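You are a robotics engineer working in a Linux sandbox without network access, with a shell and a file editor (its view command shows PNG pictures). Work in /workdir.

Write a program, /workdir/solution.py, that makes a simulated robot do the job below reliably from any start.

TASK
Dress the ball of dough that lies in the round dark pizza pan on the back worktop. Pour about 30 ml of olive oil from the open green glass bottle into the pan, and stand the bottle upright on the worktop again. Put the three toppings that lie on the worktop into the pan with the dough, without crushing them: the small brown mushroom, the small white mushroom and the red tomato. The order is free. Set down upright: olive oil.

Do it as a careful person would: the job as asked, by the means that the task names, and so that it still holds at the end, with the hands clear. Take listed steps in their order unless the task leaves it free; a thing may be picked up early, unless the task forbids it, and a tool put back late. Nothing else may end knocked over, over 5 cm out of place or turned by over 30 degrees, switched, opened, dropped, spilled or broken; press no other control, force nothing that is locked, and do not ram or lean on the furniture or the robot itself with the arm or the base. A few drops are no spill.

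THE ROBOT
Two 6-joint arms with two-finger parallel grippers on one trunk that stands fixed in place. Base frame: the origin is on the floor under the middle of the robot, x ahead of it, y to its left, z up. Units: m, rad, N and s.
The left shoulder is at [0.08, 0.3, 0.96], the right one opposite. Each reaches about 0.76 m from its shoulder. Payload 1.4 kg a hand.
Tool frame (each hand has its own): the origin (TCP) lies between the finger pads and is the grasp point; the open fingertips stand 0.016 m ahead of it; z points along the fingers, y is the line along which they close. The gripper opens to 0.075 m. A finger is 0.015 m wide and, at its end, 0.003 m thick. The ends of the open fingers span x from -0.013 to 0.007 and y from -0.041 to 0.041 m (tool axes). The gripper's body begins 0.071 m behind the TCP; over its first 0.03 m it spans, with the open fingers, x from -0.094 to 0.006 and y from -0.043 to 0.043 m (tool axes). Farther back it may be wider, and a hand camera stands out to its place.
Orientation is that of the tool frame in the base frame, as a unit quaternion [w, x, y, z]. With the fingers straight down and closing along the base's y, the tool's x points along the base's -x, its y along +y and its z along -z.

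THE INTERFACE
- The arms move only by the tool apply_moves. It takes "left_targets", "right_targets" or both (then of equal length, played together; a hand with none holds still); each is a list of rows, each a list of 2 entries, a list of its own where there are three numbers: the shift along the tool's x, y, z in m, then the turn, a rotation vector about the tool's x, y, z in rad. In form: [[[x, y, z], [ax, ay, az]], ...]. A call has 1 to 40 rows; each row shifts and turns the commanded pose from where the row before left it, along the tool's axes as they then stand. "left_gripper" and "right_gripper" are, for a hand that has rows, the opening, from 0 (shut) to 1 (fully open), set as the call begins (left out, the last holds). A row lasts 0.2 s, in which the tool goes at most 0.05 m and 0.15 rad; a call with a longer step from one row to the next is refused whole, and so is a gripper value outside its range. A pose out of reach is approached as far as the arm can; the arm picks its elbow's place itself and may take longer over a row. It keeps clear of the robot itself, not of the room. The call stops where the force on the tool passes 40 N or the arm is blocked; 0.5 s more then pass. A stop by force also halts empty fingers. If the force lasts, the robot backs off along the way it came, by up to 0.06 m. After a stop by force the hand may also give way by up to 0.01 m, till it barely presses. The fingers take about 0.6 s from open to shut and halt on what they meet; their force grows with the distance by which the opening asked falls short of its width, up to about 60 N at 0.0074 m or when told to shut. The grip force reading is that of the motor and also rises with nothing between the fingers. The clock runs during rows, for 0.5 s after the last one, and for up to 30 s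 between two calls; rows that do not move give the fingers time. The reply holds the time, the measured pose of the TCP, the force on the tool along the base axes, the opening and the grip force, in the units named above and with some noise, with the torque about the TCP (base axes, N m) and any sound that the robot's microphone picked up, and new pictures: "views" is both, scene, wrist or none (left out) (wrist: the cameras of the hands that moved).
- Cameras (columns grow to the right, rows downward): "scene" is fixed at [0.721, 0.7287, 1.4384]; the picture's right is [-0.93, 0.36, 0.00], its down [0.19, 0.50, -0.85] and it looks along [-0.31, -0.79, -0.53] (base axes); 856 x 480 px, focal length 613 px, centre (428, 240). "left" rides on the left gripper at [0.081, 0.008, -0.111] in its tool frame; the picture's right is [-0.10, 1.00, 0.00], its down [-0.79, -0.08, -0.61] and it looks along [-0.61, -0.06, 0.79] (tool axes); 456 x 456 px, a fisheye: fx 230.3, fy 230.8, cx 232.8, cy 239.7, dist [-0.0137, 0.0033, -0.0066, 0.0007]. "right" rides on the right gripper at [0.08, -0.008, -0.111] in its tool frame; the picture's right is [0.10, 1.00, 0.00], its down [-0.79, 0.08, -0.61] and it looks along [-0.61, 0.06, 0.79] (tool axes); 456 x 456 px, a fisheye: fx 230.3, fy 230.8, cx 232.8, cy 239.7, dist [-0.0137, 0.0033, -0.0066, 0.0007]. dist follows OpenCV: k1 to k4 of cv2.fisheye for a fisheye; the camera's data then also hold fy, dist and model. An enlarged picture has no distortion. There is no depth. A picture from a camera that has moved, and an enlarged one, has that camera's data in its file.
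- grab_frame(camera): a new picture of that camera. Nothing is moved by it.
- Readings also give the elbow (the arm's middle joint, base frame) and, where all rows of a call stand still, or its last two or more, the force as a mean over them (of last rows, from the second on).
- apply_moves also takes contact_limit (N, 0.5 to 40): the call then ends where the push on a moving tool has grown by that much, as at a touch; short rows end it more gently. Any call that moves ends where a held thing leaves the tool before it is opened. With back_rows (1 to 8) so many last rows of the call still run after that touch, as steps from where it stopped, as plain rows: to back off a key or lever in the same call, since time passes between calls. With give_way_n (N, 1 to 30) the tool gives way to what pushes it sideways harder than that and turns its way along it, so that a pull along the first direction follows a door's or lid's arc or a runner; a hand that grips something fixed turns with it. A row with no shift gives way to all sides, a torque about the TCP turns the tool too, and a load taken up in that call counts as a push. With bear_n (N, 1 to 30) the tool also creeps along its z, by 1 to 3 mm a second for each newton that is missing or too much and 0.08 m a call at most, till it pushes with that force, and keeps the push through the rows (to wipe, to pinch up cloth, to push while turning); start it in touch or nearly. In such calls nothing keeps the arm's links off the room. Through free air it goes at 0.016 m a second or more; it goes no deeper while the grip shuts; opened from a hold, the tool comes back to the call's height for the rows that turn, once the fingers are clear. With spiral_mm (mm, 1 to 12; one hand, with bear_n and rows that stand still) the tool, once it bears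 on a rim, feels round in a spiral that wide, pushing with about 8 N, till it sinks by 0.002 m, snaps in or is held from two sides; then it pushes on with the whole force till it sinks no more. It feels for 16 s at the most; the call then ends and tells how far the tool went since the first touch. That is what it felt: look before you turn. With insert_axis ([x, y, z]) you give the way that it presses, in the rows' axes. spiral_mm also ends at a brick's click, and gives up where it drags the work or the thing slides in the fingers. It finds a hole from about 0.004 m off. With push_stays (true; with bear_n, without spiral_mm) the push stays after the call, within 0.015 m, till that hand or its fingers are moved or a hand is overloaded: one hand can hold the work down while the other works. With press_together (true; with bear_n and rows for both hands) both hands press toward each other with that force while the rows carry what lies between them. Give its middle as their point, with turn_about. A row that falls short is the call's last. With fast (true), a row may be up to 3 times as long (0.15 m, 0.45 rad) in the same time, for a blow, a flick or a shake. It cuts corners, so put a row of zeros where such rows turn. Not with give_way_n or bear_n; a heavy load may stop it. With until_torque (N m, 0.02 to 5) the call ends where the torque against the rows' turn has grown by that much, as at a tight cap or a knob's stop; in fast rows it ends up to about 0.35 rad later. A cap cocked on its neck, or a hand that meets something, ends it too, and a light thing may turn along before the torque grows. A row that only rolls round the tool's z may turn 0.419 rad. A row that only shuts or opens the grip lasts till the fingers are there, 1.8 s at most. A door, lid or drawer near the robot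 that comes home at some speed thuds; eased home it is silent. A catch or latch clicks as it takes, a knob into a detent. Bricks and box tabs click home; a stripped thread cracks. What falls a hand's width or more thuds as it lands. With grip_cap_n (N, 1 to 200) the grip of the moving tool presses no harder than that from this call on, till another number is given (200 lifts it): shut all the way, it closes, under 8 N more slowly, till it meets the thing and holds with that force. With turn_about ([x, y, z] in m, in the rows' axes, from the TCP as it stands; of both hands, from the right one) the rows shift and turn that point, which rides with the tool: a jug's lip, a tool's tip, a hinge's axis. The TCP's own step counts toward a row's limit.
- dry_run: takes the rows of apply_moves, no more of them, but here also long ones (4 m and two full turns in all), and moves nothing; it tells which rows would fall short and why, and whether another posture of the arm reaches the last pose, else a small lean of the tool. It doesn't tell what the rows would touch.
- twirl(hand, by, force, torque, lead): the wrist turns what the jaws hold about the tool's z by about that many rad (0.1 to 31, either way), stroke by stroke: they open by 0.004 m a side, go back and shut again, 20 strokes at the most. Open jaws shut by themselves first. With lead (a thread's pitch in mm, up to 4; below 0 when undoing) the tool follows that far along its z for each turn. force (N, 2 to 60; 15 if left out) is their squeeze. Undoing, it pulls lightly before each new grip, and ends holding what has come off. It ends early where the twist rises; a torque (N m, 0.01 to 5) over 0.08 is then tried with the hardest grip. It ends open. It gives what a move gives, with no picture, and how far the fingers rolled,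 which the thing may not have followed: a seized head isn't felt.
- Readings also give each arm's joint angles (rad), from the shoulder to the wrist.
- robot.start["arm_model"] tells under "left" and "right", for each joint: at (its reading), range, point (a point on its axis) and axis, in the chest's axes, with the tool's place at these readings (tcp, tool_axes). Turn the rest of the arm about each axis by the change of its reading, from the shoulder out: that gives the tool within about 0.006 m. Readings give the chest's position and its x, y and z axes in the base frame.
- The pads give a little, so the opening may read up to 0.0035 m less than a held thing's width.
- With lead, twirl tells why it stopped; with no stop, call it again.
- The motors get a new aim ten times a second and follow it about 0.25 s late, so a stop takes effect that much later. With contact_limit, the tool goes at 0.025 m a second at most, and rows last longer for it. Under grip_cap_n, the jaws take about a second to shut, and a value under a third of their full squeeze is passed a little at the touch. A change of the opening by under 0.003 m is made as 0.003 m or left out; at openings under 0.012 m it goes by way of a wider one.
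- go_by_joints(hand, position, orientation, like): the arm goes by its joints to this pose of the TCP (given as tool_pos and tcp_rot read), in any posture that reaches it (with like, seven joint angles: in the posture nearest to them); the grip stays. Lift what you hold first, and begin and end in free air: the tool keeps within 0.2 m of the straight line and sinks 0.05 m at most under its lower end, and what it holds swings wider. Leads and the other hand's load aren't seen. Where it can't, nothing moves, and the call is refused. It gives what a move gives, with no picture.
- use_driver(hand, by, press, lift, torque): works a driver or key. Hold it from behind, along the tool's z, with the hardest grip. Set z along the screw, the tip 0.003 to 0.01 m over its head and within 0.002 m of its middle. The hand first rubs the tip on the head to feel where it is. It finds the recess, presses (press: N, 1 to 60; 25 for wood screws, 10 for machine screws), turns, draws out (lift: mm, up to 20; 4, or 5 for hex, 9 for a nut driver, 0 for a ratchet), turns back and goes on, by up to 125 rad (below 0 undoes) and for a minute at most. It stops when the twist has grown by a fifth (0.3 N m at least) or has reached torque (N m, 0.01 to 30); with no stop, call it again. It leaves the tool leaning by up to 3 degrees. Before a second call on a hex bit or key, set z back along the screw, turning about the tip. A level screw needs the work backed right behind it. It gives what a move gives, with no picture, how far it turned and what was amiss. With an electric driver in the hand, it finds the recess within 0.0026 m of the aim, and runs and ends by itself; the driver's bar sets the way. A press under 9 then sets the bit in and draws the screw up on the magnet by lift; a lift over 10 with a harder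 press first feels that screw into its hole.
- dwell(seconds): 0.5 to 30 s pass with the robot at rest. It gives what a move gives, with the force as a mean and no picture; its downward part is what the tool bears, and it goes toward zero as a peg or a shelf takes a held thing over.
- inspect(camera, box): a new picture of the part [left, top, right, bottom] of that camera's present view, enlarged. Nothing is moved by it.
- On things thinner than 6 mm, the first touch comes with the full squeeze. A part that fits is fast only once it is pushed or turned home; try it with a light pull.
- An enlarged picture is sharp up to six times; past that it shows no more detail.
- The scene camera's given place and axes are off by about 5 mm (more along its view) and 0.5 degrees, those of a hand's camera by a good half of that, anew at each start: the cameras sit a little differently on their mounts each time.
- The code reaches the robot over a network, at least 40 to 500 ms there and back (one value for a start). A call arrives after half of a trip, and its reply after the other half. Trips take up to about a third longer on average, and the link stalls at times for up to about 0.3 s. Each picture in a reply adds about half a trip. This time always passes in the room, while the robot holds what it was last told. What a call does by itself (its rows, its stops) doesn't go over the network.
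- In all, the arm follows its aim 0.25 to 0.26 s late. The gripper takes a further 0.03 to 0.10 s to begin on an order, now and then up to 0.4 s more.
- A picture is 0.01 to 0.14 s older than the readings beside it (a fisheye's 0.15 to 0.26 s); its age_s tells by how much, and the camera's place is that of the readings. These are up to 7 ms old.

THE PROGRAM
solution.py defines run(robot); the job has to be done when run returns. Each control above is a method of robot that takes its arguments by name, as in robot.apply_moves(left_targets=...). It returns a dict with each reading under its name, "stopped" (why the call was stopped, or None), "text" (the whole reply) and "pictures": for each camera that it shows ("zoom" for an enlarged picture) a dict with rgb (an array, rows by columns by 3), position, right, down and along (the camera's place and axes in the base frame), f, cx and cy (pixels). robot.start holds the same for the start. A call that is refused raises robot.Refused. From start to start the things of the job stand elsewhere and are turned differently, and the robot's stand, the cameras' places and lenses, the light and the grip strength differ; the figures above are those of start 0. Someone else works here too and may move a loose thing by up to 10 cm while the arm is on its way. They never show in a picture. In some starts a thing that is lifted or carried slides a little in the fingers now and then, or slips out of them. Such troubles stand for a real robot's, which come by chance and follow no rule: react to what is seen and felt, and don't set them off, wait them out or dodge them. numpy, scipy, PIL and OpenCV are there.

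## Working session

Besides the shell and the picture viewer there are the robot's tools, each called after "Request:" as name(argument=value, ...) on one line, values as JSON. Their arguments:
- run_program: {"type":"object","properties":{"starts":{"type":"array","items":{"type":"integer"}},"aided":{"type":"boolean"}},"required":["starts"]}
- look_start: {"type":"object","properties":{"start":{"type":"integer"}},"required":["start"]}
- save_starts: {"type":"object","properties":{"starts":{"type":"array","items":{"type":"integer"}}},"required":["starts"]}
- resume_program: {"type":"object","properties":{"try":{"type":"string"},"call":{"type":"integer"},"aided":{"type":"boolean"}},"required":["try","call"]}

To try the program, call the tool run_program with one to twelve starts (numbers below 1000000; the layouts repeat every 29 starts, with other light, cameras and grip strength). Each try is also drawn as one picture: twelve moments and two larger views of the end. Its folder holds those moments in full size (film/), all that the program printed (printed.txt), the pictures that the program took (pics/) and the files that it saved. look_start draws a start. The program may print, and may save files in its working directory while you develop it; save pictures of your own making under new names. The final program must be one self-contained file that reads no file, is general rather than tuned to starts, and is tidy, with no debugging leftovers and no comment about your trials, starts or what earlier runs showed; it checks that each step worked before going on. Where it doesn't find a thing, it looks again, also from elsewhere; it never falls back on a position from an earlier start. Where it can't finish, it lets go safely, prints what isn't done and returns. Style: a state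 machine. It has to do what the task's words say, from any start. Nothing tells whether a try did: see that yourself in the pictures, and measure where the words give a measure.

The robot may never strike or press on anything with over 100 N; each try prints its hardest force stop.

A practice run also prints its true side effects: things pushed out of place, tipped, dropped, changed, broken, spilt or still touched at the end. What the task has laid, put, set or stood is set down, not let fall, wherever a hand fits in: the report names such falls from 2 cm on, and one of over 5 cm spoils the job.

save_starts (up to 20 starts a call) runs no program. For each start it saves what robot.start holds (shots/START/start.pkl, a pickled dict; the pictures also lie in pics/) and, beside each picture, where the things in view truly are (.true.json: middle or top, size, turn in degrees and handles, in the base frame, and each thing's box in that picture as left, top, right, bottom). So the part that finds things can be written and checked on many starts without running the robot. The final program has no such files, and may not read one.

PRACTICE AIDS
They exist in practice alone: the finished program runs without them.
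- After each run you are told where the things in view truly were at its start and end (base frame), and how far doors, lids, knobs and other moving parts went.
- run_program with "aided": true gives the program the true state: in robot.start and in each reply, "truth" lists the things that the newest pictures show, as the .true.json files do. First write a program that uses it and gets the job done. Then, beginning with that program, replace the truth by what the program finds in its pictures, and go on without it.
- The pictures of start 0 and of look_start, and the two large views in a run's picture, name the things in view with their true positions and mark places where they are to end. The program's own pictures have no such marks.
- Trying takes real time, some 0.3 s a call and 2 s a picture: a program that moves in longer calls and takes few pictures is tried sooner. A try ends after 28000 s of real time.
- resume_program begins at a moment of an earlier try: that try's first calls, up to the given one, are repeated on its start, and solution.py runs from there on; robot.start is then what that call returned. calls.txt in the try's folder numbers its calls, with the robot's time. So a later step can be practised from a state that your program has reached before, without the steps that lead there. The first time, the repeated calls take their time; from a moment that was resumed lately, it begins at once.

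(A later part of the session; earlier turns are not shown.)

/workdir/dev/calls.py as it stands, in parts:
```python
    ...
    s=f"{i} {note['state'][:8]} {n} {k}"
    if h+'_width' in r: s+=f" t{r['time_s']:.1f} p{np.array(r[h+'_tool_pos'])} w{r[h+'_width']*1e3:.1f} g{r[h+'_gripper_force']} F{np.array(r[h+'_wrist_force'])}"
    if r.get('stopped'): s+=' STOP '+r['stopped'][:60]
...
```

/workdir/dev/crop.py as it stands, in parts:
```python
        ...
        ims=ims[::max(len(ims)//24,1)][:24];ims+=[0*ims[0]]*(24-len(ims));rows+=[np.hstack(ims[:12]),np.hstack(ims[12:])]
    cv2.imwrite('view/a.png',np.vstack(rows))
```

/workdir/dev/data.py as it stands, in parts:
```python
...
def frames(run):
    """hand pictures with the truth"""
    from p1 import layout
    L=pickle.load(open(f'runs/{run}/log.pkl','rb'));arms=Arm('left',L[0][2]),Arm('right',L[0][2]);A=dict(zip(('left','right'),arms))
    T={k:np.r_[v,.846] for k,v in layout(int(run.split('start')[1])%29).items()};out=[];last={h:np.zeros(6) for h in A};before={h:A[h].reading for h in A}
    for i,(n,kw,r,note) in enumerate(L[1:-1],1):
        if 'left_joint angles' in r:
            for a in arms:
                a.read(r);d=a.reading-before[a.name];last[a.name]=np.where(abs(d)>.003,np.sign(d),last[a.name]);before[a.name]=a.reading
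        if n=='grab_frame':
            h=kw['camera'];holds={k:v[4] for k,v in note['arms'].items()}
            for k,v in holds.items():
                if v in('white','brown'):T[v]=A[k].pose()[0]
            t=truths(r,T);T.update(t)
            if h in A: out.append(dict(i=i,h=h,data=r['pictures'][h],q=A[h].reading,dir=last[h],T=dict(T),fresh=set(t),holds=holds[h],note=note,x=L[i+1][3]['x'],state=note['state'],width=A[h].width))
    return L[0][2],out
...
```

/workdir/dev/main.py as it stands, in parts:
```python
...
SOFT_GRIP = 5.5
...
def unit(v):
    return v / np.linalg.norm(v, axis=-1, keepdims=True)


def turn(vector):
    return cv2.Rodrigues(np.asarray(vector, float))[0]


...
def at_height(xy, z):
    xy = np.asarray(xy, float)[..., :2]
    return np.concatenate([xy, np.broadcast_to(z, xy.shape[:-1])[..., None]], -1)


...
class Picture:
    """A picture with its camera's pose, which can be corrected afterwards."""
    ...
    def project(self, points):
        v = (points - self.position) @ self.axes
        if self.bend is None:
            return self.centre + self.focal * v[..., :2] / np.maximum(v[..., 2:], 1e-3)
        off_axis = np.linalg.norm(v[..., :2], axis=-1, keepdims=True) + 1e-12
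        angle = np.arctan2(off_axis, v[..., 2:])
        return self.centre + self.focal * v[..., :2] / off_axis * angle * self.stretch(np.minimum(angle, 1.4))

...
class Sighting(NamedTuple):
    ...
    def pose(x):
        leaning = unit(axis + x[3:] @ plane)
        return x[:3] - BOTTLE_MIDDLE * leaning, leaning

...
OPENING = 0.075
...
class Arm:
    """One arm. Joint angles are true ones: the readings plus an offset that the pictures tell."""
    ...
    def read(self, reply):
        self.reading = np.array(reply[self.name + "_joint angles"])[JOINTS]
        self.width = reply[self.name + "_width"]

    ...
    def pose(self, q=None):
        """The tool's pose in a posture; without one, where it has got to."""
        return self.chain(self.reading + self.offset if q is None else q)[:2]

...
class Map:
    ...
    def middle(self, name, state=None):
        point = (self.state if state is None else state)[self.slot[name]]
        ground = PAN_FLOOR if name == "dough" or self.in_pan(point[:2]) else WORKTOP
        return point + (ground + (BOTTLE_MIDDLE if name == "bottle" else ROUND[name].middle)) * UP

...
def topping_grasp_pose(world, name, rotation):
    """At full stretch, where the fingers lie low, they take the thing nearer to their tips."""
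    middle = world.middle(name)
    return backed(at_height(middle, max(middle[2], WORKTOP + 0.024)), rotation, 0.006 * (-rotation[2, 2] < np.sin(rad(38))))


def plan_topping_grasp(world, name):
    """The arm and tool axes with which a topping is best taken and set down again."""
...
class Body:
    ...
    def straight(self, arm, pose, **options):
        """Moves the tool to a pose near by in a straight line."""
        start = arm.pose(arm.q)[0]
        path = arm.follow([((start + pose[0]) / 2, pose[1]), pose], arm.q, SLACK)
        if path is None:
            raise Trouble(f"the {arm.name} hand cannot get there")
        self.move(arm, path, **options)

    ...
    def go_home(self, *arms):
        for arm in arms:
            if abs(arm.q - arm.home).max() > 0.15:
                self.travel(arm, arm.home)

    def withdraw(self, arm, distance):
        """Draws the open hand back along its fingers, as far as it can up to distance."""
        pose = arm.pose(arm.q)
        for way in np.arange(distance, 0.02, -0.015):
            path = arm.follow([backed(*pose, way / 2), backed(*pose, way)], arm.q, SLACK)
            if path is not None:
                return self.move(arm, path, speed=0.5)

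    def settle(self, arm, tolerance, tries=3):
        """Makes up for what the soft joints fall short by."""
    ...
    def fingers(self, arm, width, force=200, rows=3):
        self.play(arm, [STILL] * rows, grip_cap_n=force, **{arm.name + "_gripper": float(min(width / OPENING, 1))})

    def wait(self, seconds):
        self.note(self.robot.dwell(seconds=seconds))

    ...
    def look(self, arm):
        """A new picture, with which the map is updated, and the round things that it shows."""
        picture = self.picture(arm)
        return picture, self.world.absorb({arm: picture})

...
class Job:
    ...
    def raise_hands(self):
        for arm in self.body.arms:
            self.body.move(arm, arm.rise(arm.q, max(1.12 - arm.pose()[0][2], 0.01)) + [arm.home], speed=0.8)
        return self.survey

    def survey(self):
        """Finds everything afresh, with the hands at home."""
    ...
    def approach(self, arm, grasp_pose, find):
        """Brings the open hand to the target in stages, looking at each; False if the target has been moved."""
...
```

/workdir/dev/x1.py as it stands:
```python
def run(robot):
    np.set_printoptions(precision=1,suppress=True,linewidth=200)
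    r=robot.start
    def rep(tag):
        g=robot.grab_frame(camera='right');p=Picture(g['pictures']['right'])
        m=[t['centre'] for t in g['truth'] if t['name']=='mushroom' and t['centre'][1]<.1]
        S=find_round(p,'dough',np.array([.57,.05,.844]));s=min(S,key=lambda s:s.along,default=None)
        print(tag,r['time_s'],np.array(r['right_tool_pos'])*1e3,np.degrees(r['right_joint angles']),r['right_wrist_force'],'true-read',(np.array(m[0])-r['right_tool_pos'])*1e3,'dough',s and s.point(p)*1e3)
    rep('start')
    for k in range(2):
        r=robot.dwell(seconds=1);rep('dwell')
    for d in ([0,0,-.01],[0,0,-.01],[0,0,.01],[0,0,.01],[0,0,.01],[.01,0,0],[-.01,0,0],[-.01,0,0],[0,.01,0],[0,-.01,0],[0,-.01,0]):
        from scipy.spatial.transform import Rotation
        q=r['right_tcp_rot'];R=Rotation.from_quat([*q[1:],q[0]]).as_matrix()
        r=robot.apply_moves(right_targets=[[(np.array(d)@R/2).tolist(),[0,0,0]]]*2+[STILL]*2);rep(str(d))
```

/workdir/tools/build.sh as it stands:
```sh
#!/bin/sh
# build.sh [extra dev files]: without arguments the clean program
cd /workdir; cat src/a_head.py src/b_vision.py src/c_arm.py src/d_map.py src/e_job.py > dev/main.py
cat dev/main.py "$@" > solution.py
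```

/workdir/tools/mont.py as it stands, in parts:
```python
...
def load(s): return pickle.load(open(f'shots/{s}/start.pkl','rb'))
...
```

View /workdir/runs/020_start110/film.png

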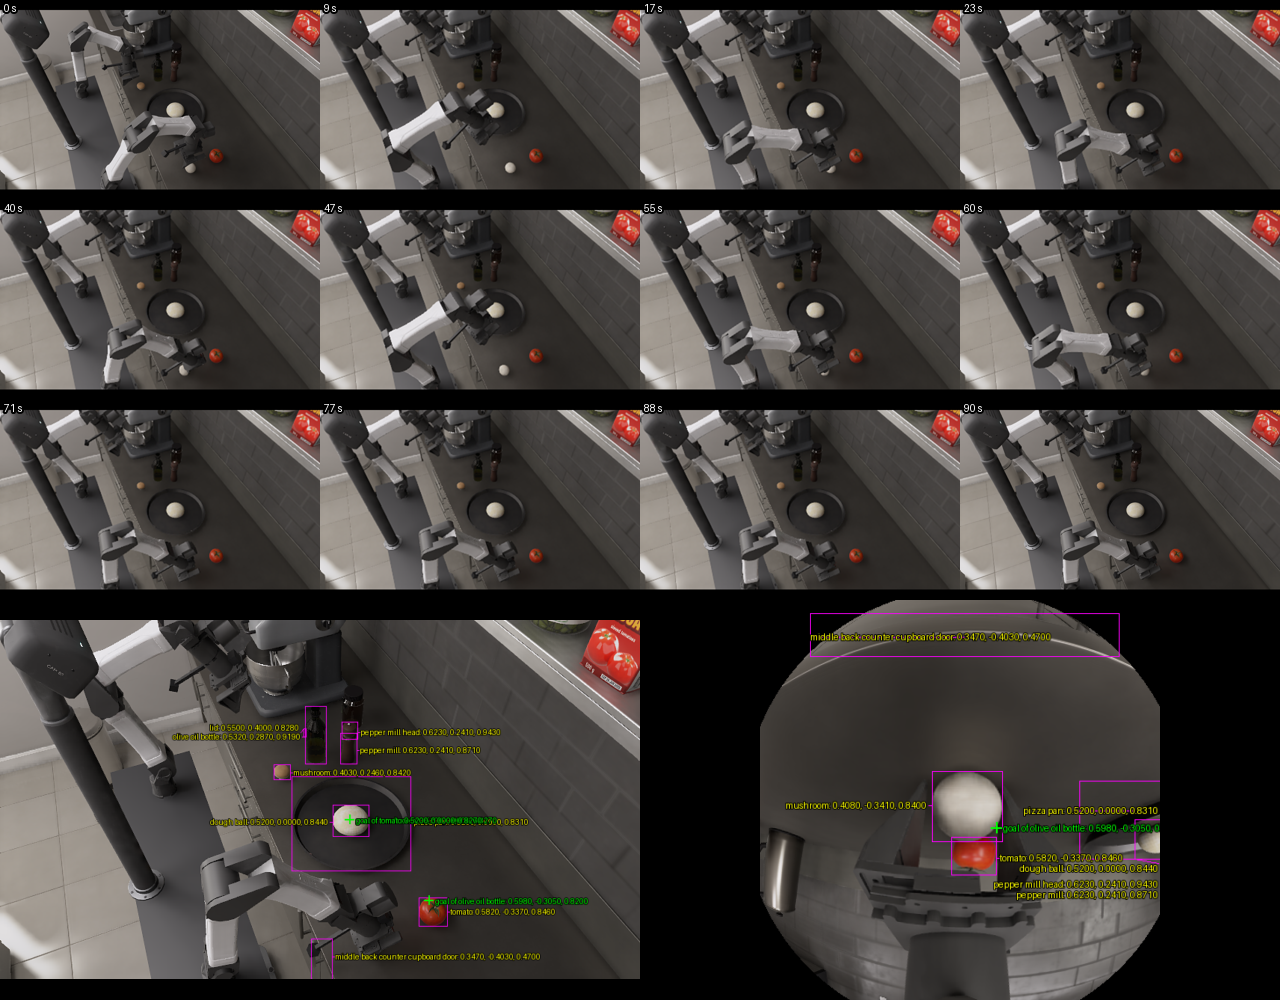

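```bash
cd /workdir && cat > dev/st.py <<'EOF'
from data import *
np.set_printoptions(precision=1,suppress=True,linewidth=250,floatmode='fixed')
def one(run,v=False):
    L=pickle.load(open(f'runs/{run}/log.pkl','rb'));arms=Arm('left',L[0][2]),Arm('right',L[0][2]);A=dict(zip(('left','right'),arms));out=[];F={}
    for i,(n,kw,r,note) in enumerate(L[1:-1],1):
        if 'left_joint angles' in r:
            for a in arms:a.read(r)
        if n=='dwell':
            for h,a in A.items():
                x=note['x'];a.offset=x[:6] if h=='left' else x[6:12];aim,trim,_,load,holds=note['arms'][h]
                f=np.array(r[h+'_mean force']);p,rot=a.pose();e=a.pose(aim+a.offset)[0]-p;tp=a.pose(aim+trim+a.offset)[0]-a.pose(aim+a.offset)[0]
                if abs(trim).max()>0: out.append((run,i,note['state'],h,holds,p,e,tp,f,np.degrees(trim)))
    return out
if __name__=='__main__':
    R=[o for run in sys.argv[2:] for o in one(run)]
    if sys.argv[1]=='all':
        for o in R: print(o[0],o[1],o[2],o[3],o[4],'p',o[5]*1e3,'e',o[6]*1e3,'trim',o[7]*1e3,'F',o[8],o[9])
    else:
        for st in sorted({o[2] for o in R}):
            for held in (False,True):
                S=[o for o in R if o[2]==st and bool(o[4])==held]
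                if S: print(st,held,len(S),'trim mm p50/95/max',np.percentile([np.linalg.norm(o[7])*1e3 for o in S],[50,95,100]),'trim z',np.percentile([o[7][2]*1e3 for o in S],[0,5,50,95,100]),'Fz',np.percentile([o[8][2] for o in S],[0,5,50,95,100]),'|F|',np.percentile([np.linalg.norm(o[8]) for o in S],[50,95,100]))
EOF
python dev/st.py all 020_start110; python dev/st.py sum $(ls runs | grep -E '^(015|019)'); cat runs/020_start110/calls.txt | head -3
```

```text
020_start110 14 take_topping right None p [ 404.9 -348.1  887.0] e [0.4 0.3 0.1] trim [-1.2 -0.7 -2.7] F [0.0 0.7 2.1] [-0.3  0.3  0.3 -0.2 -0.5 -0.4]
020_start110 15 take_topping right None p [ 404.9 -348.1  887.0] e [0.4 0.3 0.1] trim [-1.2 -0.7 -2.7] F [-0.1  1.0  1.8] [-0.3  0.3  0.3 -0.2 -0.5 -0.4]
020_start110 18 take_topping right None p [ 421.9 -351.5  845.5] e [6.4 0.4 3.5] trim [-1.6 -0.8 -2.7] F [-3.9  1.4  0.7] [-0.3  0.3  0.3 -0.2 -0.5 -0.4]
020_start110 20 take_topping right None p [ 428.5 -351.4  848.9] e [-0.2  0.2  0.1] trim [ 2.9 -0.5 -0.2] F [-3.6  1.1  0.4] [-0.2  0.4 -0.4 -0.3 -0.6 -0.4]
020_start110 21 take_topping right None p [ 428.5 -351.4  848.9] e [-0.2  0.2  0.1] trim [ 2.9 -0.5 -0.2] F [-3.6  0.8  0.5] [-0.2  0.4 -0.4 -0.3 -0.6 -0.4]
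020_start110 43 take_topping right None p [ 366.5 -344.5  879.7] e [-0.3 -0.0 -0.7] trim [-0.0 -1.0 -3.2] F [-0.6  0.3  1.7] [-0.2  0.5  0.3 -0.6  0.1  0.1]
020_start110 44 take_topping right None p [ 366.5 -344.5  879.7] e [-0.3 -0.0 -0.7] trim [-0.0 -1.0 -3.2] F [-0.6  0.2  1.5] [-0.2  0.5  0.3 -0.6  0.1  0.1]
020_start110 47 take_topping right None p [ 384.2 -347.4  841.6] e [ 7.4 -0.6 -1.8] trim [-0.6 -1.0 -3.3] F [-8.4  1.9  6.5] [-0.2  0.5  0.3 -0.6  0.1  0.1]
020_start110 49 take_topping right None p [ 384.3 -347.4  841.1] e [ 7.3 -0.5 -1.3] trim [ 4.5 -1.4 -4.6] F [-10.9   2.0  11.0] [-0.1  1.5 -0.2 -1.7  0.2  0.1]
020_start110 51 take_topping right None p [ 385.0 -347.5  841.2] e [ 6.5 -0.4 -1.5] trim [ 9.5 -1.7 -5.5] F [-12.7   2.4  14.3] [ 0.1  2.1 -0.2 -3.2  0.3  0.2]
020_start110 53 take_topping right None p [ 385.2 -346.0  840.9] e [ 6.3 -1.9 -1.2] trim [13.9 -2.0 -6.5] F [-12.4   1.0  17.4] [ 0.2  2.8 -0.3 -4.6  0.4  0.2]
020_start110 56 take_topping right None p [ 384.6 -346.7  841.2] e [ 8.0 -1.2 -1.4] trim [13.9 -1.9 -6.5] F [-14.0   0.6  17.6] [ 0.2  2.8 -0.3 -4.6  0.4  0.2]
020_start110 58 take_topping right None p [ 384.9 -347.1  840.8] e [ 7.7 -0.8 -1.0] trim [19.0 -2.7 -7.5] F [-16.5   2.0  22.2] [ 0.2  3.4 -0.3 -6.3  0.5  0.2]
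020_start110 60 take_topping right None p [ 385.3 -346.7  840.6] e [ 7.3 -1.2 -0.9] trim [22.8 -3.0 -8.3] F [-16.8   0.8  25.2] [ 0.3  3.9 -0.0 -8.0  0.7  0.3]
carry_bottle True 82 trim mm p50/95/max [ 9.2 18.2 18.7] trim z [-18.2 -17.7  -8.9  -1.9   2.7] Fz [-6.9 -6.2 -2.4 -1.5 -1.4] |F| [3.1 7.9 8.8]
dose True 20 trim mm p50/95/max [14.0 17.7 18.2] trim z [-17.6 -17.4 -13.8  -6.8  -5.7] Fz [-3.5 -3.0 -2.5 -1.8 -1.8] |F| [3.1 4.5 5.6]
place_topping False 46 trim mm p50/95/max [ 4.8  8.4 11.4] trim z [-10.0  -8.0  -3.8   3.3   5.3] Fz [-1.5 -0.9 -0.1  0.2  0.4] |F| [4.3 5.6 6.0]
place_topping True 165 trim mm p50/95/max [ 4.7  8.9 12.3] trim z [-10.9  -7.8  -4.2   2.3   4.8] Fz [-1.7 -0.6  0.9  1.8  2.6] |F| [1.8 5.4 6.9]
recover False 2 trim mm p50/95/max [3.7 4.4 4.4] trim z [-1.2 -1.1  0.0  1.1  1.2] Fz [0.4 0.4 0.5 0.6 0.7] |F| [2.8 3.4 3.5]
release_bottle False 15 trim mm p50/95/max [3.0 4.0 4.1] trim z [-2.6 -2.3  1.2  2.6  2.8] Fz [-1.5 -1.3 -0.5  0.3  0.3] |F| [3.7 4.4 4.4]
right_bottle True 16 trim mm p50/95/max [10.9 18.1 18.7] trim z [-18.2 -17.8 -10.7  -7.0  -6.5] Fz [-5.9 -5.6 -5.0 -3.2 -3.0] |F| [6.6 8.6 8.6]
stand_bottle True 44 trim mm p50/95/max [10.7 15.9 16.7] trim z [-16.0 -15.7  -9.8  -2.1  -1.5] Fz [-4.3 -4.0 -1.9 -1.0 -0.8] |F| [2.0 5.6 5.8]
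take_bottle False 65 trim mm p50/95/max [2.9 4.3 5.6] trim z [-5.0 -3.5  0.5  2.3  2.5] Fz [-0.2 -0.1  0.5  1.1  1.3] |F| [3.8 4.9 5.3]
take_bottle True 6 trim mm p50/95/max [2.7 3.7 4.0] trim z [-2.1 -2.1  0.4  2.4  2.7] Fz [-7.1 -7.0 -6.8 -6.3 -6.3] |F| [6.9 7.1 7.1]
take_topping False 219 trim mm p50/95/max [ 3.3  6.0 10.3] trim z [-8.5 -5.6 -2.2  0.3  1.7] Fz [-0.4 -0.2  0.6  1.7  2.2] |F| [ 3.2  6.7 10.2]
take_topping True 38 trim mm p50/95/max [11.8 17.5 18.5] trim z [-7.9 -5.2 11.4 16.9 18.0] Fz [-3.7 -3.6 -2.7 -1.3 -1.1] |F| [ 3.2  6.2 10.7]
1 4.0 s apply_moves
2 8.6 s apply_moves
3 9.8 s dwell
```

```bash
cd /workdir && cat > dev/x5.py <<'EOF'
def DEV(rec,job):
    """grasp offsets, horizontal: + = hand beyond the thing"""
    body,world=job.body,job.world
    def go():
        job.raise_hands();job.survey()
        for name in ('white','brown'):
          job.target=name;rec.state='take_topping';s=''
          arm,rotation=plan_topping_grasp(world,name)
          for k,o in enumerate([-6,-10,-14,-3,0,3,6,9]):
            def gp():
                p,r=topping_grasp_pose(world,name,rotation);return p+1e-3*o*unit(at_height(r[:,2],0.)),r
            if k==0: job.approach(arm,gp,lambda:name in body.look(arm)[1])
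            else:
                body.look(arm);body.straight(arm,gp(),speed=.5);body.settle(arm,.002,tries=2);body.wait(.5)
            p1,r0=arm.pose()
            tr=lambda:min([t for t in rec.log[-1][2]['truth'] if t['name'] in('mushroom','tomato')],key=lambda t:np.linalg.norm(np.array(t['centre'])-p1))
            T0=tr();body.fingers(arm,0,force=SOFT_GRIP,rows=7);p2=arm.pose()[0];T1=tr();w=arm.width
            I=lambda v:tuple(int(round(x*1e3)) for x in v)
            print(name[0],o,f'p{np.degrees(np.arcsin(-r0[2,2])):.0f}','map',I((world.middle(name)-p1)@r0),'hand',I((p2-p1)@r0),'thing',I((np.array(T1['centre'])-T0['centre'])@r0),T1['tilt'],f'w{w*1e3:.1f}')
            body.fingers(arm,OPENING)
            if w<.02 or T1['tilt']>15: break
          body.withdraw(arm,.09);body.go_home(*body.arms)
    job.run=go
EOF
tools/build.sh dev/hook.py dev/x5.py
```

```text
(no output)
```

Request:
run_program(starts=[110,104,127,133], aided=true)

```text
start 110: the program ran to its end; ended at 153 s after 99 calls; force stops 0; side effects: none; picture: runs/021_start110/film.png
truly, at the start (base frame, m): olive oil bottle middle [0.532, 0.287, 0.919], turned 154.0 degrees; pizza pan middle [0.52, 0.0, 0.831], turned -90.0 degrees; back counter worktop top [0.598, -0.305, 0.82], turned -90.0 degrees; mushroom middle [0.403, 0.246, 0.842], turned 137.0 degrees; mushroom middle [0.437, -0.344, 0.842], turned -33.0 degrees; tomato middle [0.582, -0.337, 0.846], turned 88.0 degrees; lid middle [0.55, 0.4, 0.828], turned -90.0 degrees; pepper mill middle [0.623, 0.241, 0.871], turned -90.0 degrees; pepper mill head middle [0.623, 0.241, 0.943], turned to 0.0 degrees (shut 0.0, open 360.0); dough ball middle [0.52, 0.0, 0.844]; top left back counter drawer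 middle [0.538, 0.484, 0.709], slid to 0.0 (shut 0.0, open 0.455); mixer bowl middle [0.53, 0.617, 0.936], turned -90.0 degrees; stand mixer beater middle [0.53, 0.635, 0.951], turned to 0.0 degrees (shut 0.0, open 180.0); caper jar middle [0.707, 0.39, 0.886], turned -140.0 degrees; lid middle [0.707, 0.39, 0.949], turned -140.0 degrees; second left back counter drawer middle [0.538, 0.484, 0.581], slid to 0.0 (shut 0.0, open 0.455)
truly, at the end (base frame, m): olive oil bottle middle [0.532, 0.287, 0.919], turned 154.0 degrees; pizza pan middle [0.52, 0.0, 0.831], turned -90.0 degrees; back counter worktop top [0.598, -0.305, 0.82], turned -90.0 degrees; mushroom middle [0.402, 0.242, 0.842], turned 137.0 degrees; mushroom middle [0.419, -0.344, 0.839], turned -36.0 degrees; tomato middle [0.582, -0.337, 0.846], turned 88.0 degrees; pepper mill head middle [0.623, 0.241, 0.943], turned to 0.0 degrees (shut 0.0, open 360.0); lid middle [0.55, 0.4, 0.828], turned -90.0 degrees; pepper mill middle [0.623, 0.241, 0.871], turned -90.0 degrees
truly, parts that move: pepper mill head turns from 0 (shut) to 360 (open) degrees: 0 at the start, 0 to 0 on the way, 0 at the end; top left back counter drawer slides from 0 (shut) to 455 (open) mm: 0 at the start, 0 to 0 on the way, 0 at the end; stand mixer beater turns from 0 (shut) to 180 (open) degrees: 0 at the start, 0 to 0 on the way, 0 at the end; second left back counter drawer slides from 0 (shut) to 455 (open) mm: 0 at the start, 0 to 0 on the way, 0 at the end; middle back counter cupboard door turns from 0 (shut) to 94 (open) degrees: 0 at the start, 0 to 0 on the way, 0 at the end
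w -6 p58 map (-6, 1, 3) hand (-2, 0, 1) thing (16, -2, -8) 44 w40.3
b -6 p58 map (-6, 1, 5) hand (1, 0, 2) thing (0, -3, 0) 1 w44.5
b -10 p58 map (-8, 0, 4) hand (2, 0, 0) thing (0, 0, 0) 0 w43.7
b -14 p58 map (-14, 1, 6) hand (0, 1, 0) thing (0, 0, 0) 0 w44.5
b -3 p58 map (-4, 0, 2) hand (-3, 0, 0) thing (0, 0, 0) 0 w45.6
b 0 p58 map (0, -1, 0) hand (0, 0, 0) thing (0, 0, 0) 0 w44.8
b 3 p58 map (2, 0, -1) hand (0, 0, 0) thing (0, 0, 0) 0 w44.8
b 6 p58 map (5, -1, -2) hand (-1, 0, -1) thing (0, 0, 0) 0 w44.8
b 9 p58 map (9, 0, -4) hand (0, 0, 0) thing (0, -1, 0) 0 w44.8

start 104: the program ran to its end; ended at 209 s after 150 calls; force stops 0; side effects: none; picture: runs/021_start104/film.png
truly, at the start (base frame, m): olive oil bottle middle [0.54, 0.228, 0.919], turned 56.0 degrees; pizza pan middle [0.57, -0.05, 0.831], turned -90.0 degrees; back counter worktop top [0.648, -0.355, 0.82], turned -90.0 degrees; mushroom middle [0.397, 0.222, 0.842], turned -27.0 degrees; mushroom middle [0.429, -0.333, 0.842], turned -34.0 degrees; tomato middle [0.592, -0.3, 0.846], turned -56.0 degrees; lid middle [0.6, 0.35, 0.828], turned -90.0 degrees; top left back counter drawer middle [0.588, 0.434, 0.709], slid to 0.0 (shut 0.0, open 0.455); pepper mill middle [0.673, 0.191, 0.871], turned -90.0 degrees; pepper mill head middle [0.673, 0.191, 0.943], turned to 0.0 degrees (shut 0.0, open 360.0); dough ball middle [0.57, -0.05, 0.844]; mixer bowl middle [0.58, 0.567, 0.936], turned -90.0 degrees; stand mixer beater middle [0.58, 0.585, 0.951], turned to 0.0 degrees (shut 0.0, open 180.0); caper jar middle [0.757, 0.34, 0.886], turned -140.0 degrees; lid middle [0.757, 0.34, 0.949], turned -140.0 degrees; second left back counter drawer middle [0.588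, 0.434, 0.581], slid to 0.0 (shut 0.0, open 0.455)
truly, at the end (base frame, m): olive oil bottle middle [0.54, 0.228, 0.919], turned 56.0 degrees; pizza pan middle [0.57, -0.05, 0.831], turned -90.0 degrees; back counter worktop top [0.648, -0.355, 0.82], turned -90.0 degrees; mushroom middle [0.396, 0.216, 0.842], turned -27.0 degrees; mushroom middle [0.429, -0.341, 0.842], turned -33.0 degrees; tomato middle [0.592, -0.3, 0.846], turned -56.0 degrees; pepper mill head middle [0.673, 0.191, 0.943], turned to 0.0 degrees (shut 0.0, open 360.0); lid middle [0.6, 0.35, 0.828], turned -90.0 degrees
truly, parts that move: top left back counter drawer slides from 0 (shut) to 455 (open) mm: 0 at the start, 0 to 0 on the way, 0 at the end; pepper mill head turns from 0 (shut) to 360 (open) degrees: 0 at the start, 0 to 0 on the way, 0 at the end; stand mixer beater turns from 0 (shut) to 180 (open) degrees: 0 at the start, 0 to 0 on the way, 0 at the end; second left back counter drawer slides from 0 (shut) to 455 (open) mm: 0 at the start, 0 to 0 on the way, 0 at the end; middle back counter cupboard door turns from 0 (shut) to 94 (open) degrees: 0 at the start, 0 to 0 on the way, 0 at the end
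w -6 p58 map (-7, 0, 6) hand (0, 0, 0) thing (0, -3, 0) 1 w46.5
w -10 p58 map (-8, -1, 6) hand (2, -1, 1) thing (1, -1, 0) 0 w45.6
w -14 p58 map (-13, 0, 7) hand (0, -1, 0) thing (0, -1, 0) 0 w45.6
w -3 p58 map (-1, 1, 2) hand (-1, 0, 1) thing (0, -1, 0) 0 w45.6
w 0 p58 map (0, -1, 0) hand (0, 0, 0) thing (0, 0, 0) 0 w45.3
w 3 p58 map (3, -1, -2) hand (0, 1, 0) thing (0, 0, 0) 0 w45.9
w 6 p58 map (6, -1, -4) hand (0, 0, 0) thing (-1, 0, 1) 0 w45.6
w 9 p58 map (8, -1, -5) hand (-2, 0, 0) thing (0, -1, 0) 0 w45.6
b -6 p58 map (-6, 1, 4) hand (-1, 0, 0) thing (0, -3, 0) 1 w46.5
b -10 p58 map (-11, 0, 4) hand (-1, -1, -1) thing (0, -2, 0) 1 w47.4
b -14 p58 map (-11, 0, 7) hand (1, 0, -1) thing (0, 0, 0) 0 w46.2
b -3 p58 map (-1, 0, 2) hand (0, -1, 1) thing (0, -2, 0) 0 w46.8
b 0 p58 map (0, 0, 0) hand (0, 0, 0) thing (0, 0, 0) 0 w47.4
b 3 p58 map (2, 0, -1) hand (-1, 0, 0) thing (0, 0, 0) 0 w46.5
b 6 p58 map (5, -1, -3) hand (-1, 0, 0) thing (0, 0, 0) 0 w46.5
b 9 p58 map (7, -1, -4) hand (-2, 0, 0) thing (0, 0, 0) 0 w46.5

start 127: the program crashed; ended at 23 s after 8 calls; force stops 0; side effects: none; picture: runs/021_start127/film.png
truly, at the start (base frame, m): olive oil bottle middle [0.628, 0.352, 0.919], turned 133.0 degrees; pizza pan middle [0.67, 0.0, 0.831], turned -90.0 degrees; back counter worktop top [0.748, -0.305, 0.82], turned -90.0 degrees; mushroom middle [0.483, 0.28, 0.842], turned -74.0 degrees; mushroom middle [0.566, -0.349, 0.842], turned 62.0 degrees; tomato middle [0.731, -0.354, 0.846], turned -77.0 degrees; mixer bowl middle [0.68, 0.617, 0.936], turned -90.0 degrees; stand mixer beater middle [0.68, 0.635, 0.951], turned to 0.0 degrees (shut 0.0, open 180.0); lid middle [0.7, 0.4, 0.828], turned -90.0 degrees; top left back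 counter drawer middle [0.688, 0.484, 0.709], slid to 0.0 (shut 0.0, open 0.455); dough ball middle [0.67, 0.0, 0.844]; middle back counter cupboard door middle [0.497, -0.403, 0.47], turned to 0.0 degrees (shut 0.0, open 94.0)
truly, at the end (base frame, m): olive oil bottle middle [0.628, 0.352, 0.919], turned 133.0 degrees; pizza pan middle [0.67, 0.0, 0.831], turned -90.0 degrees; back counter worktop top [0.748, -0.305, 0.82], turned -90.0 degrees; mushroom middle [0.483, 0.28, 0.842], turned -74.0 degrees; mushroom middle [0.566, -0.349, 0.842], turned 62.0 degrees; tomato middle [0.731, -0.354, 0.846], turned -77.0 degrees
truly, parts that move: stand mixer beater turns from 0 (shut) to 180 (open) degrees: 0 at the start, 0 to 0 on the way, 0 at the end; top left back counter drawer slides from 0 (shut) to 455 (open) mm: 0 at the start, 0 to 0 on the way, 0 at the end; middle back counter cupboard door turns from 0 (shut) to 94 (open) degrees: 0 at the start, 0 to 0 on the way, 0 at the end
Traceback (most recent call last):
  File "solution.py", line 1571, in run
    try: job.run()
         ~~~~~~~^^
  File "solution.py", line 1584, in go
    if k==0: job.approach(arm,gp,lambda:name in body.look(arm)[1])
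             ~~~~~~~~~~~~^^^^^^^^^^^^^^^^^^^^^^^^^^^^^^^^^^^^^^^^^
  File "solution.py", line 1222, in approach
    body.travel_to(arm, backed(*grasp_pose(), STANDOFFS[0]))
    ~~~~~~~~~~~~~~^^^^^^^^^^^^^^^^^^^^^^^^^^^^^^^^^^^^^^^^^^
  File "solution.py", line 1065, in travel_to
    self.travel(arm, goal, **options)
    ~~~~~~~~~~~^^^^^^^^^^^^^^^^^^^^^^
  File "solution.py", line 1059, in travel
    self.move(arm, plan_route(self.world, arm, goal), trim=np.zeros(6), **options)
    ~~~~~~~~~^^^^^^^^^^^^^^^^^^^^^^^^^^^^^^^^^^^^^^^^^^^^^^^^^^^^^^^^^^^^^^^^^^^^^
  File "solution.py", line 1048, in move
    self.play(arm, arm.rows(path, speed, load, trim) + [STILL])
    ~~~~~~~~~^^^^^^^^^^^^^^^^^^^^^^^^^^^^^^^^^^^^^^^^^^^^^^^^^^
  File "solution.py", line 1044, in play
    raise Trouble(reply["stopped"] or f"the {arm.name} hand fell short")
<run_path>.Trouble: the left hand fell short

start 133: the program ran to its end; ended at 178 s after 113 calls; force stops 0; side effects: none; picture: runs/021_start133/film.png
truly, at the start (base frame, m): olive oil bottle middle [0.54, 0.228, 0.919], turned 56.0 degrees; pizza pan middle [0.57, -0.05, 0.831], turned -90.0 degrees; back counter worktop top [0.648, -0.355, 0.82], turned -90.0 degrees; mushroom middle [0.397, 0.222, 0.842], turned -27.0 degrees; mushroom middle [0.429, -0.333, 0.842], turned -34.0 degrees; tomato middle [0.592, -0.3, 0.846], turned -56.0 degrees; lid middle [0.6, 0.35, 0.828], turned -90.0 degrees; top left back counter drawer middle [0.588, 0.434, 0.709], slid to 0.0 (shut 0.0, open 0.455); pepper mill middle [0.673, 0.191, 0.871], turned -90.0 degrees; pepper mill head middle [0.673, 0.191, 0.943], turned to 0.0 degrees (shut 0.0, open 360.0); dough ball middle [0.57, -0.05, 0.844]; mixer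 bowl middle [0.58, 0.567, 0.936], turned -90.0 degrees; stand mixer beater middle [0.58, 0.585, 0.951], turned to 0.0 degrees (shut 0.0, open 180.0); caper jar middle [0.757, 0.34, 0.886], turned -140.0 degrees; lid middle [0.757, 0.34, 0.949], turned -140.0 degrees; second left back counter drawer middle [0.588, 0.434, 0.581], slid to 0.0 (shut 0.0, open 0.455)
truly, at the end (base frame, m): olive oil bottle middle [0.54, 0.228, 0.919], turned 56.0 degrees; pizza pan middle [0.57, -0.05, 0.831], turned -90.0 degrees; back counter worktop top [0.648, -0.355, 0.82], turned -90.0 degrees; mushroom middle [0.416, 0.215, 0.842], turned -4.0 degrees; mushroom middle [0.431, -0.33, 0.842], turned -35.0 degrees; tomato middle [0.592, -0.3, 0.846], turned -56.0 degrees; pepper mill head middle [0.673, 0.191, 0.943], turned to 0.0 degrees (shut 0.0, open 360.0); lid middle [0.6, 0.35, 0.828], turned -90.0 degrees; stand mixer beater middle [0.58, 0.585, 0.951], turned to 0.0 degrees (shut 0.0, open 180.0)
truly, parts that move: top left back counter drawer slides from 0 (shut) to 455 (open) mm: 0 at the start, 0 to 0 on the way, 0 at the end; pepper mill head turns from 0 (shut) to 360 (open) degrees: 0 at the start, 0 to 0 on the way, 0 at the end; stand mixer beater turns from 0 (shut) to 180 (open) degrees: 0 at the start, 0 to 0 on the way, 0 at the end; second left back counter drawer slides from 0 (shut) to 455 (open) mm: 0 at the start, 0 to 0 on the way, 0 at the end; middle back counter cupboard door turns from 0 (shut) to 94 (open) degrees: 0 at the start, 0 to 0 on the way, 0 at the end
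w -6 p58 map (-8, 2, 3) hand (-3, 1, 0) thing (0, -1, 0) 1 w45.9
w -10 p58 map (-10, 0, 4) hand (0, 0, 0) thing (0, 2, 0) 1 w46.2
w -14 p58 map (-10, 0, 6) hand (2, 0, 0) thing (0, 1, 0) 1 w46.2
w -3 p58 map (-1, 0, 2) hand (0, 0, 0) thing (0, 0, 0) 0 w46.5
w 0 p58 map (1, 0, 0) hand (0, 0, 0) thing (0, 1, 0) 0 w45.5
w 3 p58 map (2, 0, -2) hand (0, 0, 0) thing (0, 0, 0) 0 w46.2
w 6 p58 map (8, 0, -4) hand (0, 0, 0) thing (-1, 1, 0) 0 w46.2
w 9 p58 map (8, -1, -5) hand (-3, 0, 1) thing (0, 0, 0) 0 w44.2
b -6 p59 map (-6, 0, 4) hand (0, 0, 1) thing (0, -1, 0) 0 w46.5
b -10 p58 map (-9, 0, 5) hand (0, -1, 0) thing (1, -1, 0) 0 w44.9
b -14 p58 map (-11, 1, 6) hand (2, 0, -1) thing (-17, 0, 11) 0 w0.0
```

```bash
cd /workdir && cat > dev/fg.py <<'EOF'
from data import *
ims=[]
for run in sys.argv[2:]:
    L=pickle.load(open(f'runs/{run}/log.pkl','rb'));h=sys.argv[1];a=Arm(h,L[0][2])
    for n,kw,r,note in L[1:]:
        if 'left_joint angles' in r: a.read(r);pos=np.array(r[h+'_tool_pos']);w,x,y,z=unit(np.array(r[h+'_tcp_rot']));rot=turn(2*np.arctan2(np.linalg.norm([x,y,z]),w)*unit(np.array([x,y,z])))
        if n=='grab_frame' and kw['camera']==h: break
    p=Picture(r['pictures'][h]);print(run,(p.position-pos)@rot*1e3,p.focal,p.centre)
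    # view in the plane z=0 of a virtual camera
    S=3;im=p.rgb[170:330,130:340,::-1];im=cv2.resize(np.clip(255*(im/np.percentile(im,90)*.8)**.9,0,255).astype(np.uint8),None,fx=S,fy=S,interpolation=cv2.INTER_CUBIC)
    for s in(1,-1):
        for t in([.004,.0375,.016],[-.010,.0375,.016],[.004,.0375,-.04]):
            u=(p.project(pos+rot@(np.array(t)*[1,s,1]))-[130,170]+.5)*S;cv2.circle(im,tuple(u.astype(int)),2,(0,255,255),-1)
    cv2.putText(im,run,(3,14),0,.5,(0,255,255));ims.append(im)
cv2.imwrite('view/a.png',np.vstack([np.hstack(ims[k:k+3]) for k in range(0,len(ims),3)]))
EOF
python dev/fg.py right 019_start110 019_start104 019_start106 019_start108 019_start112 019_start114 019_start121 019_start122 019_start133
```

```text
019_start110 [  79.64   -9.47 -111.69] [230.3 230.8] [232.8 239.7]
019_start104 [  81.68   -8.22 -112.41] [230.3 230.8] [232.8 239.7]
019_start106 [  80.68   -8.51 -112.36] [230.3 230.8] [232.8 239.7]
019_start108 [  78.71   -7.86 -110.9 ] [230.3 230.8] [232.8 239.7]
019_start112 [  79.06   -8.01 -111.06] [230.3 230.8] [232.8 239.7]
019_start114 [  79.58   -9.48 -111.34] [230.3 230.8] [232.8 239.7]
019_start121 [  80.72   -8.93 -112.41] [230.3 230.8] [232.8 239.7]
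019_start122 [  81.37   -7.81 -112.6 ] [230.3 230.8] [232.8 239.7]
019_start133 [  79.37   -9.17 -111.11] [230.3 230.8] [232.8 239.7]
```

View /workdir/view/a.png

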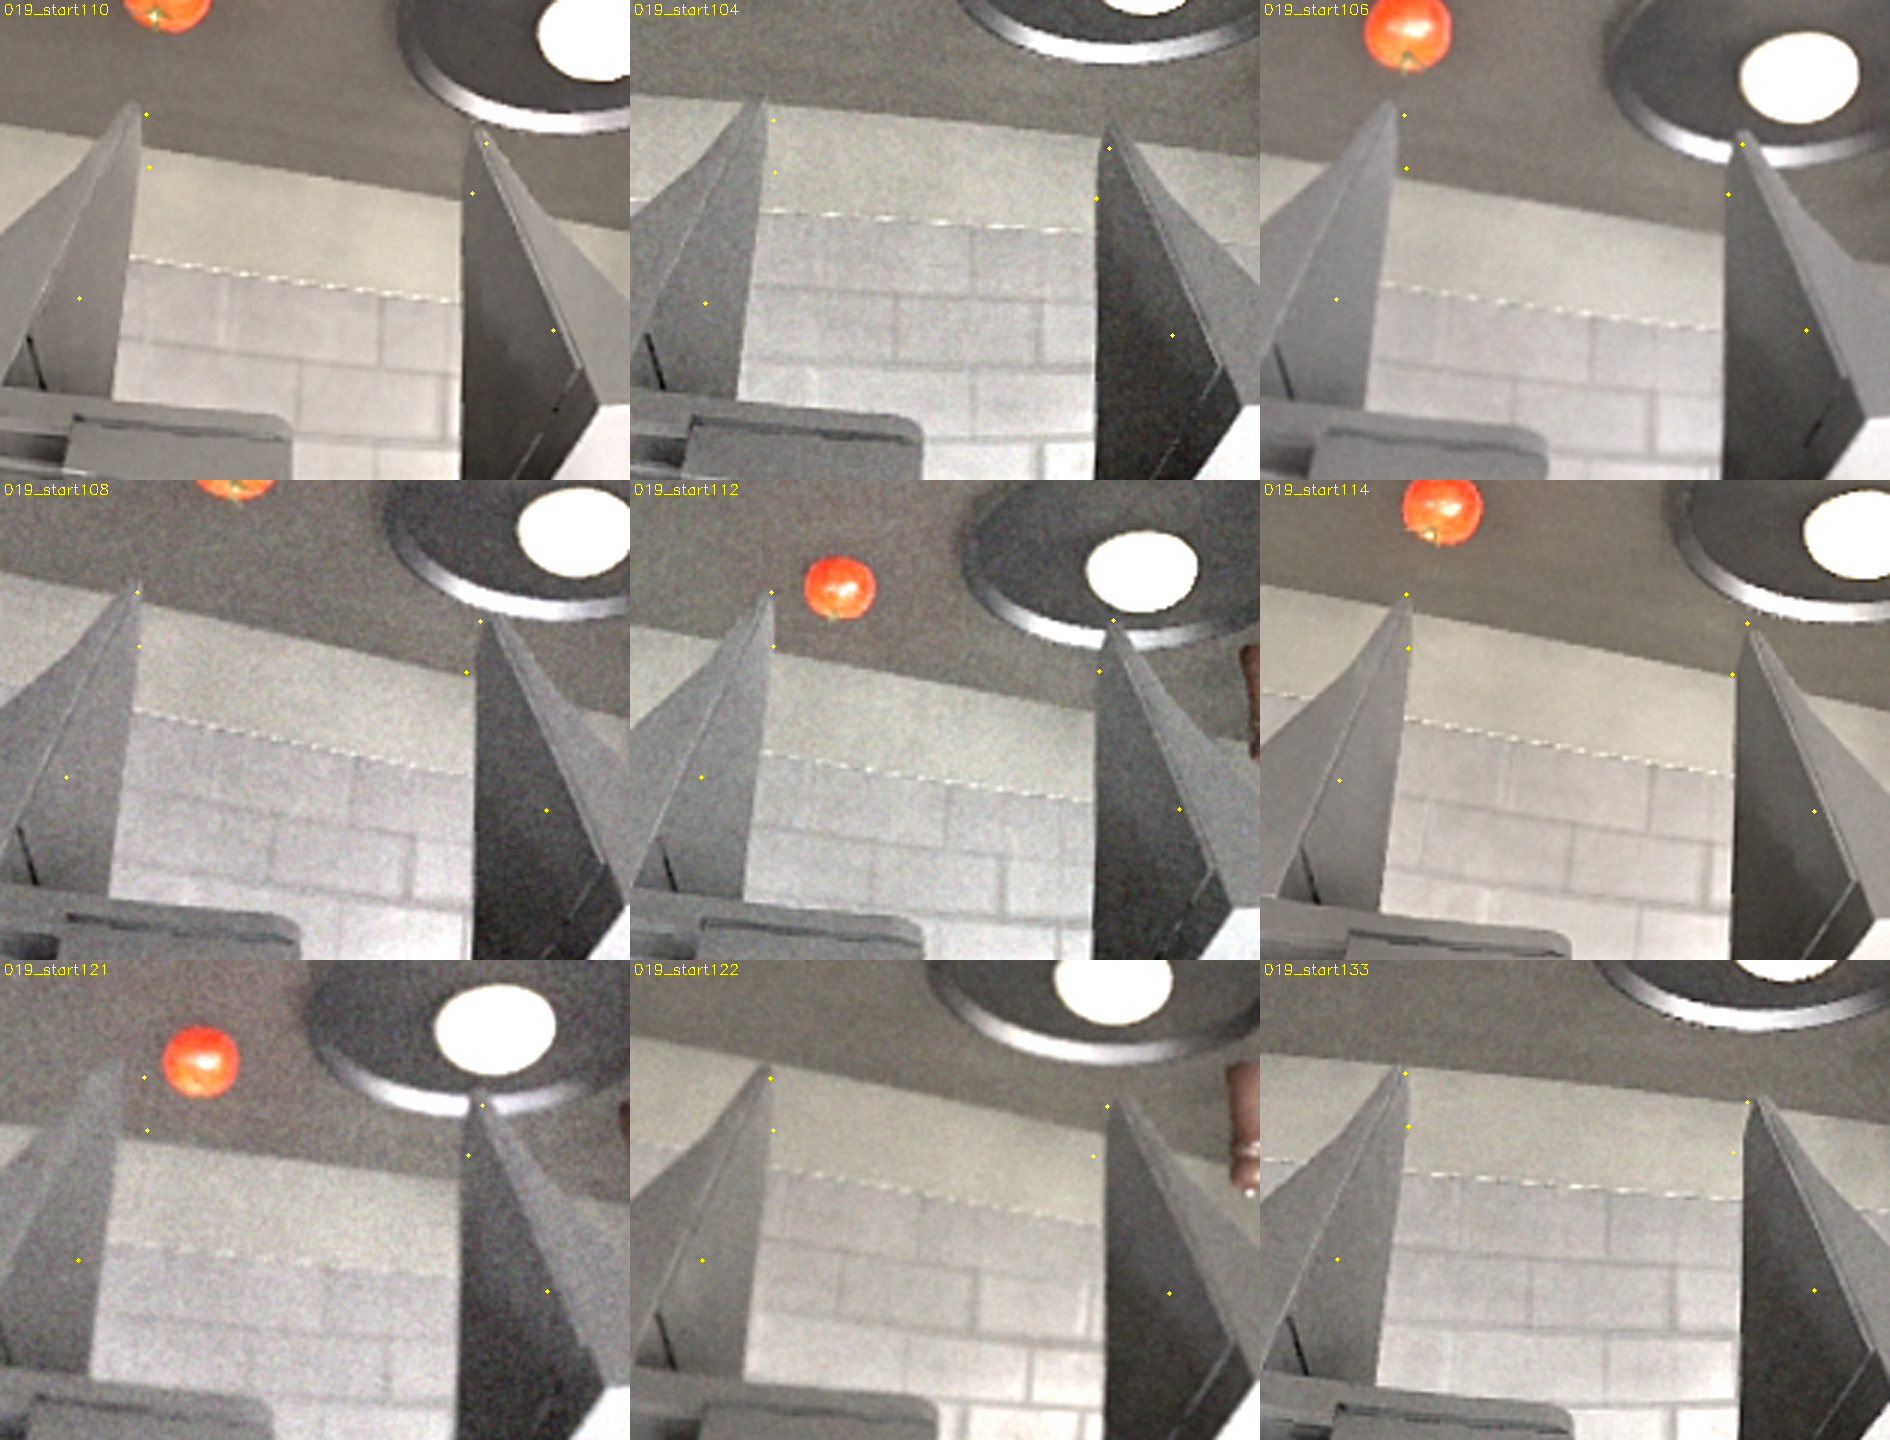

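```bash
cd /workdir && cat > dev/x5.py <<'EOF'
def DEV(rec,job):
    """closing in steps"""
    body,world=job.body,job.world
    def go():
        job.raise_hands();job.survey()
        name='white';job.target=name;rec.state='take_topping'
        arm,rotation=plan_topping_grasp(world,name)
        job.approach(arm,lambda:topping_grasp_pose(world,name,rotation),lambda:name in body.look(arm)[1])
        p1,r0=arm.pose()
        tr=lambda:min([t for t in rec.log[-1][2]['truth'] if t['name'] in('mushroom','tomato')],key=lambda t:np.linalg.norm(np.array(t['centre'])-p1))
        T0=tr();print(T0)
        I=lambda v:tuple(int(round(x*1e3)) for x in v)
        for w in (66,60,56,52,48,44,40,36):
            body.fingers(arm,w*1e-3,force=SOFT_GRIP,rows=5);T1=tr();r=rec.log[-1][2]
            print(w,f'w{arm.width*1e3:.1f}','g',r['right_gripper_force'],'hand',I((arm.pose()[0]-p1)@r0),'thing',I((np.array(T1['centre'])-T0['centre'])@r0),T1['tilt'])
            body.wait(.5);rec.inspect(camera='right',box=[160,160,310,310])
    job.run=go
EOF
tools/build.sh dev/hook.py dev/x5.py
```

```text
(no output)
```

Request:
run_program(starts=[110], aided=true)

```text
start 110: the program ran to its end; ended at 59 s after 46 calls; force stops 0; side effects: none; picture: runs/022_start110/film.png
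truly, at the start (base frame, m): olive oil bottle middle [0.532, 0.287, 0.919], turned 154.0 degrees; pizza pan middle [0.52, 0.0, 0.831], turned -90.0 degrees; back counter worktop top [0.598, -0.305, 0.82], turned -90.0 degrees; mushroom middle [0.403, 0.246, 0.842], turned 137.0 degrees; mushroom middle [0.437, -0.344, 0.842], turned -33.0 degrees; tomato middle [0.582, -0.337, 0.846], turned 88.0 degrees; lid middle [0.55, 0.4, 0.828], turned -90.0 degrees; pepper mill middle [0.623, 0.241, 0.871], turned -90.0 degrees; pepper mill head middle [0.623, 0.241, 0.943], turned to 0.0 degrees (shut 0.0, open 360.0); dough ball middle [0.52, 0.0, 0.844]; top left back counter drawer middle [0.538, 0.484, 0.709], slid to 0.0 (shut 0.0, open 0.455); mixer bowl middle [0.53, 0.617, 0.936], turned -90.0 degrees; stand mixer beater middle [0.53, 0.635, 0.951], turned to 0.0 degrees (shut 0.0, open 180.0); caper jar middle [0.707, 0.39, 0.886], turned -140.0 degrees; lid middle [0.707, 0.39, 0.949], turned -140.0 degrees; second left back counter drawer middle [0.538, 0.484, 0.581], slid to 0.0 (shut 0.0, open 0.455)
truly, at the end (base frame, m): olive oil bottle middle [0.532, 0.287, 0.919], turned 154.0 degrees; pizza pan middle [0.52, 0.0, 0.831], turned -90.0 degrees; back counter worktop top [0.598, -0.305, 0.82], turned -90.0 degrees; mushroom middle [0.403, 0.246, 0.842], turned 137.0 degrees; mushroom middle [0.363, -0.344, 0.841], turned -138.0 degrees; tomato middle [0.582, -0.337, 0.846], turned 88.0 degrees; dough ball middle [0.52, 0.0, 0.844]; pepper mill head middle [0.623, 0.241, 0.943], turned to 0.0 degrees (shut 0.0, open 360.0); middle back counter cupboard door middle [0.347, -0.403, 0.47], turned to 0.0 degrees (shut 0.0, open 94.0); lid middle [0.55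, 0.4, 0.828], turned -90.0 degrees; pepper mill middle [0.623, 0.241, 0.871], turned -90.0 degrees
truly, parts that move: pepper mill head turns from 0 (shut) to 360 (open) degrees: 0 at the start, 0 to 0 on the way, 0 at the end; top left back counter drawer slides from 0 (shut) to 455 (open) mm: 0 at the start, 0 to 0 on the way, 0 at the end; stand mixer beater turns from 0 (shut) to 180 (open) degrees: 0 at the start, 0 to 0 on the way, 0 at the end; second left back counter drawer slides from 0 (shut) to 455 (open) mm: 0 at the start, 0 to 0 on the way, 0 at the end; middle back counter cupboard door turns from 0 (shut) to 94 (open) degrees: 0 at the start, 0 to 0 on the way, 0 at the end
{'name': 'mushroom', 'centre': [0.437, -0.344, 0.842], 'size': [0.05, 0.05, 0.044], 'yaw': -33.0, 'tilt': 0, 'foot_top_z': [0.82, 0.864]}
66 w66.1 g 0.1 hand (-2, 0, 0) thing (0, 0, 0) 0
60 w60.0 g 0.1 hand (-2, 0, 1) thing (0, 0, 0) 0
56 w55.9 g 0.0 hand (-2, 0, 1) thing (0, 0, 0) 0
52 w52.1 g 0.1 hand (-2, 0, 1) thing (61, -12, -39) 170
48 w47.9 g 0.0 hand (-2, 0, 1) thing (63, -9, -38) 168
44 w44.8 g 0.0 hand (-2, 0, 1) thing (63, -9, -38) 168
40 w41.0 g 0.1 hand (-2, 0, 1) thing (63, -9, -38) 168
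36 w35.0 g 0.1 hand (-2, 0, 1) thing (63, -9, -38) 168
```

```bash
cd /workdir && python - <<'EOF'
import pickle,numpy as np,cv2
L=pickle.load(open('runs/022_start110/log.pkl','rb'))
ims=[cv2.resize(r['pictures']['zoom']['rgb'][...,::-1],(450,450)) for n,kw,r,note in L if n=='inspect'][:4]
cv2.imwrite('view/a.png',np.hstack(ims))
for n,kw,r,note in L[-18:-10]:
    if n=='apply_moves': print(r['text'].split('chest axes')[1][60:],r['time_s'])
EOF
```

```text
 40.6
 44.1
 47.3
```

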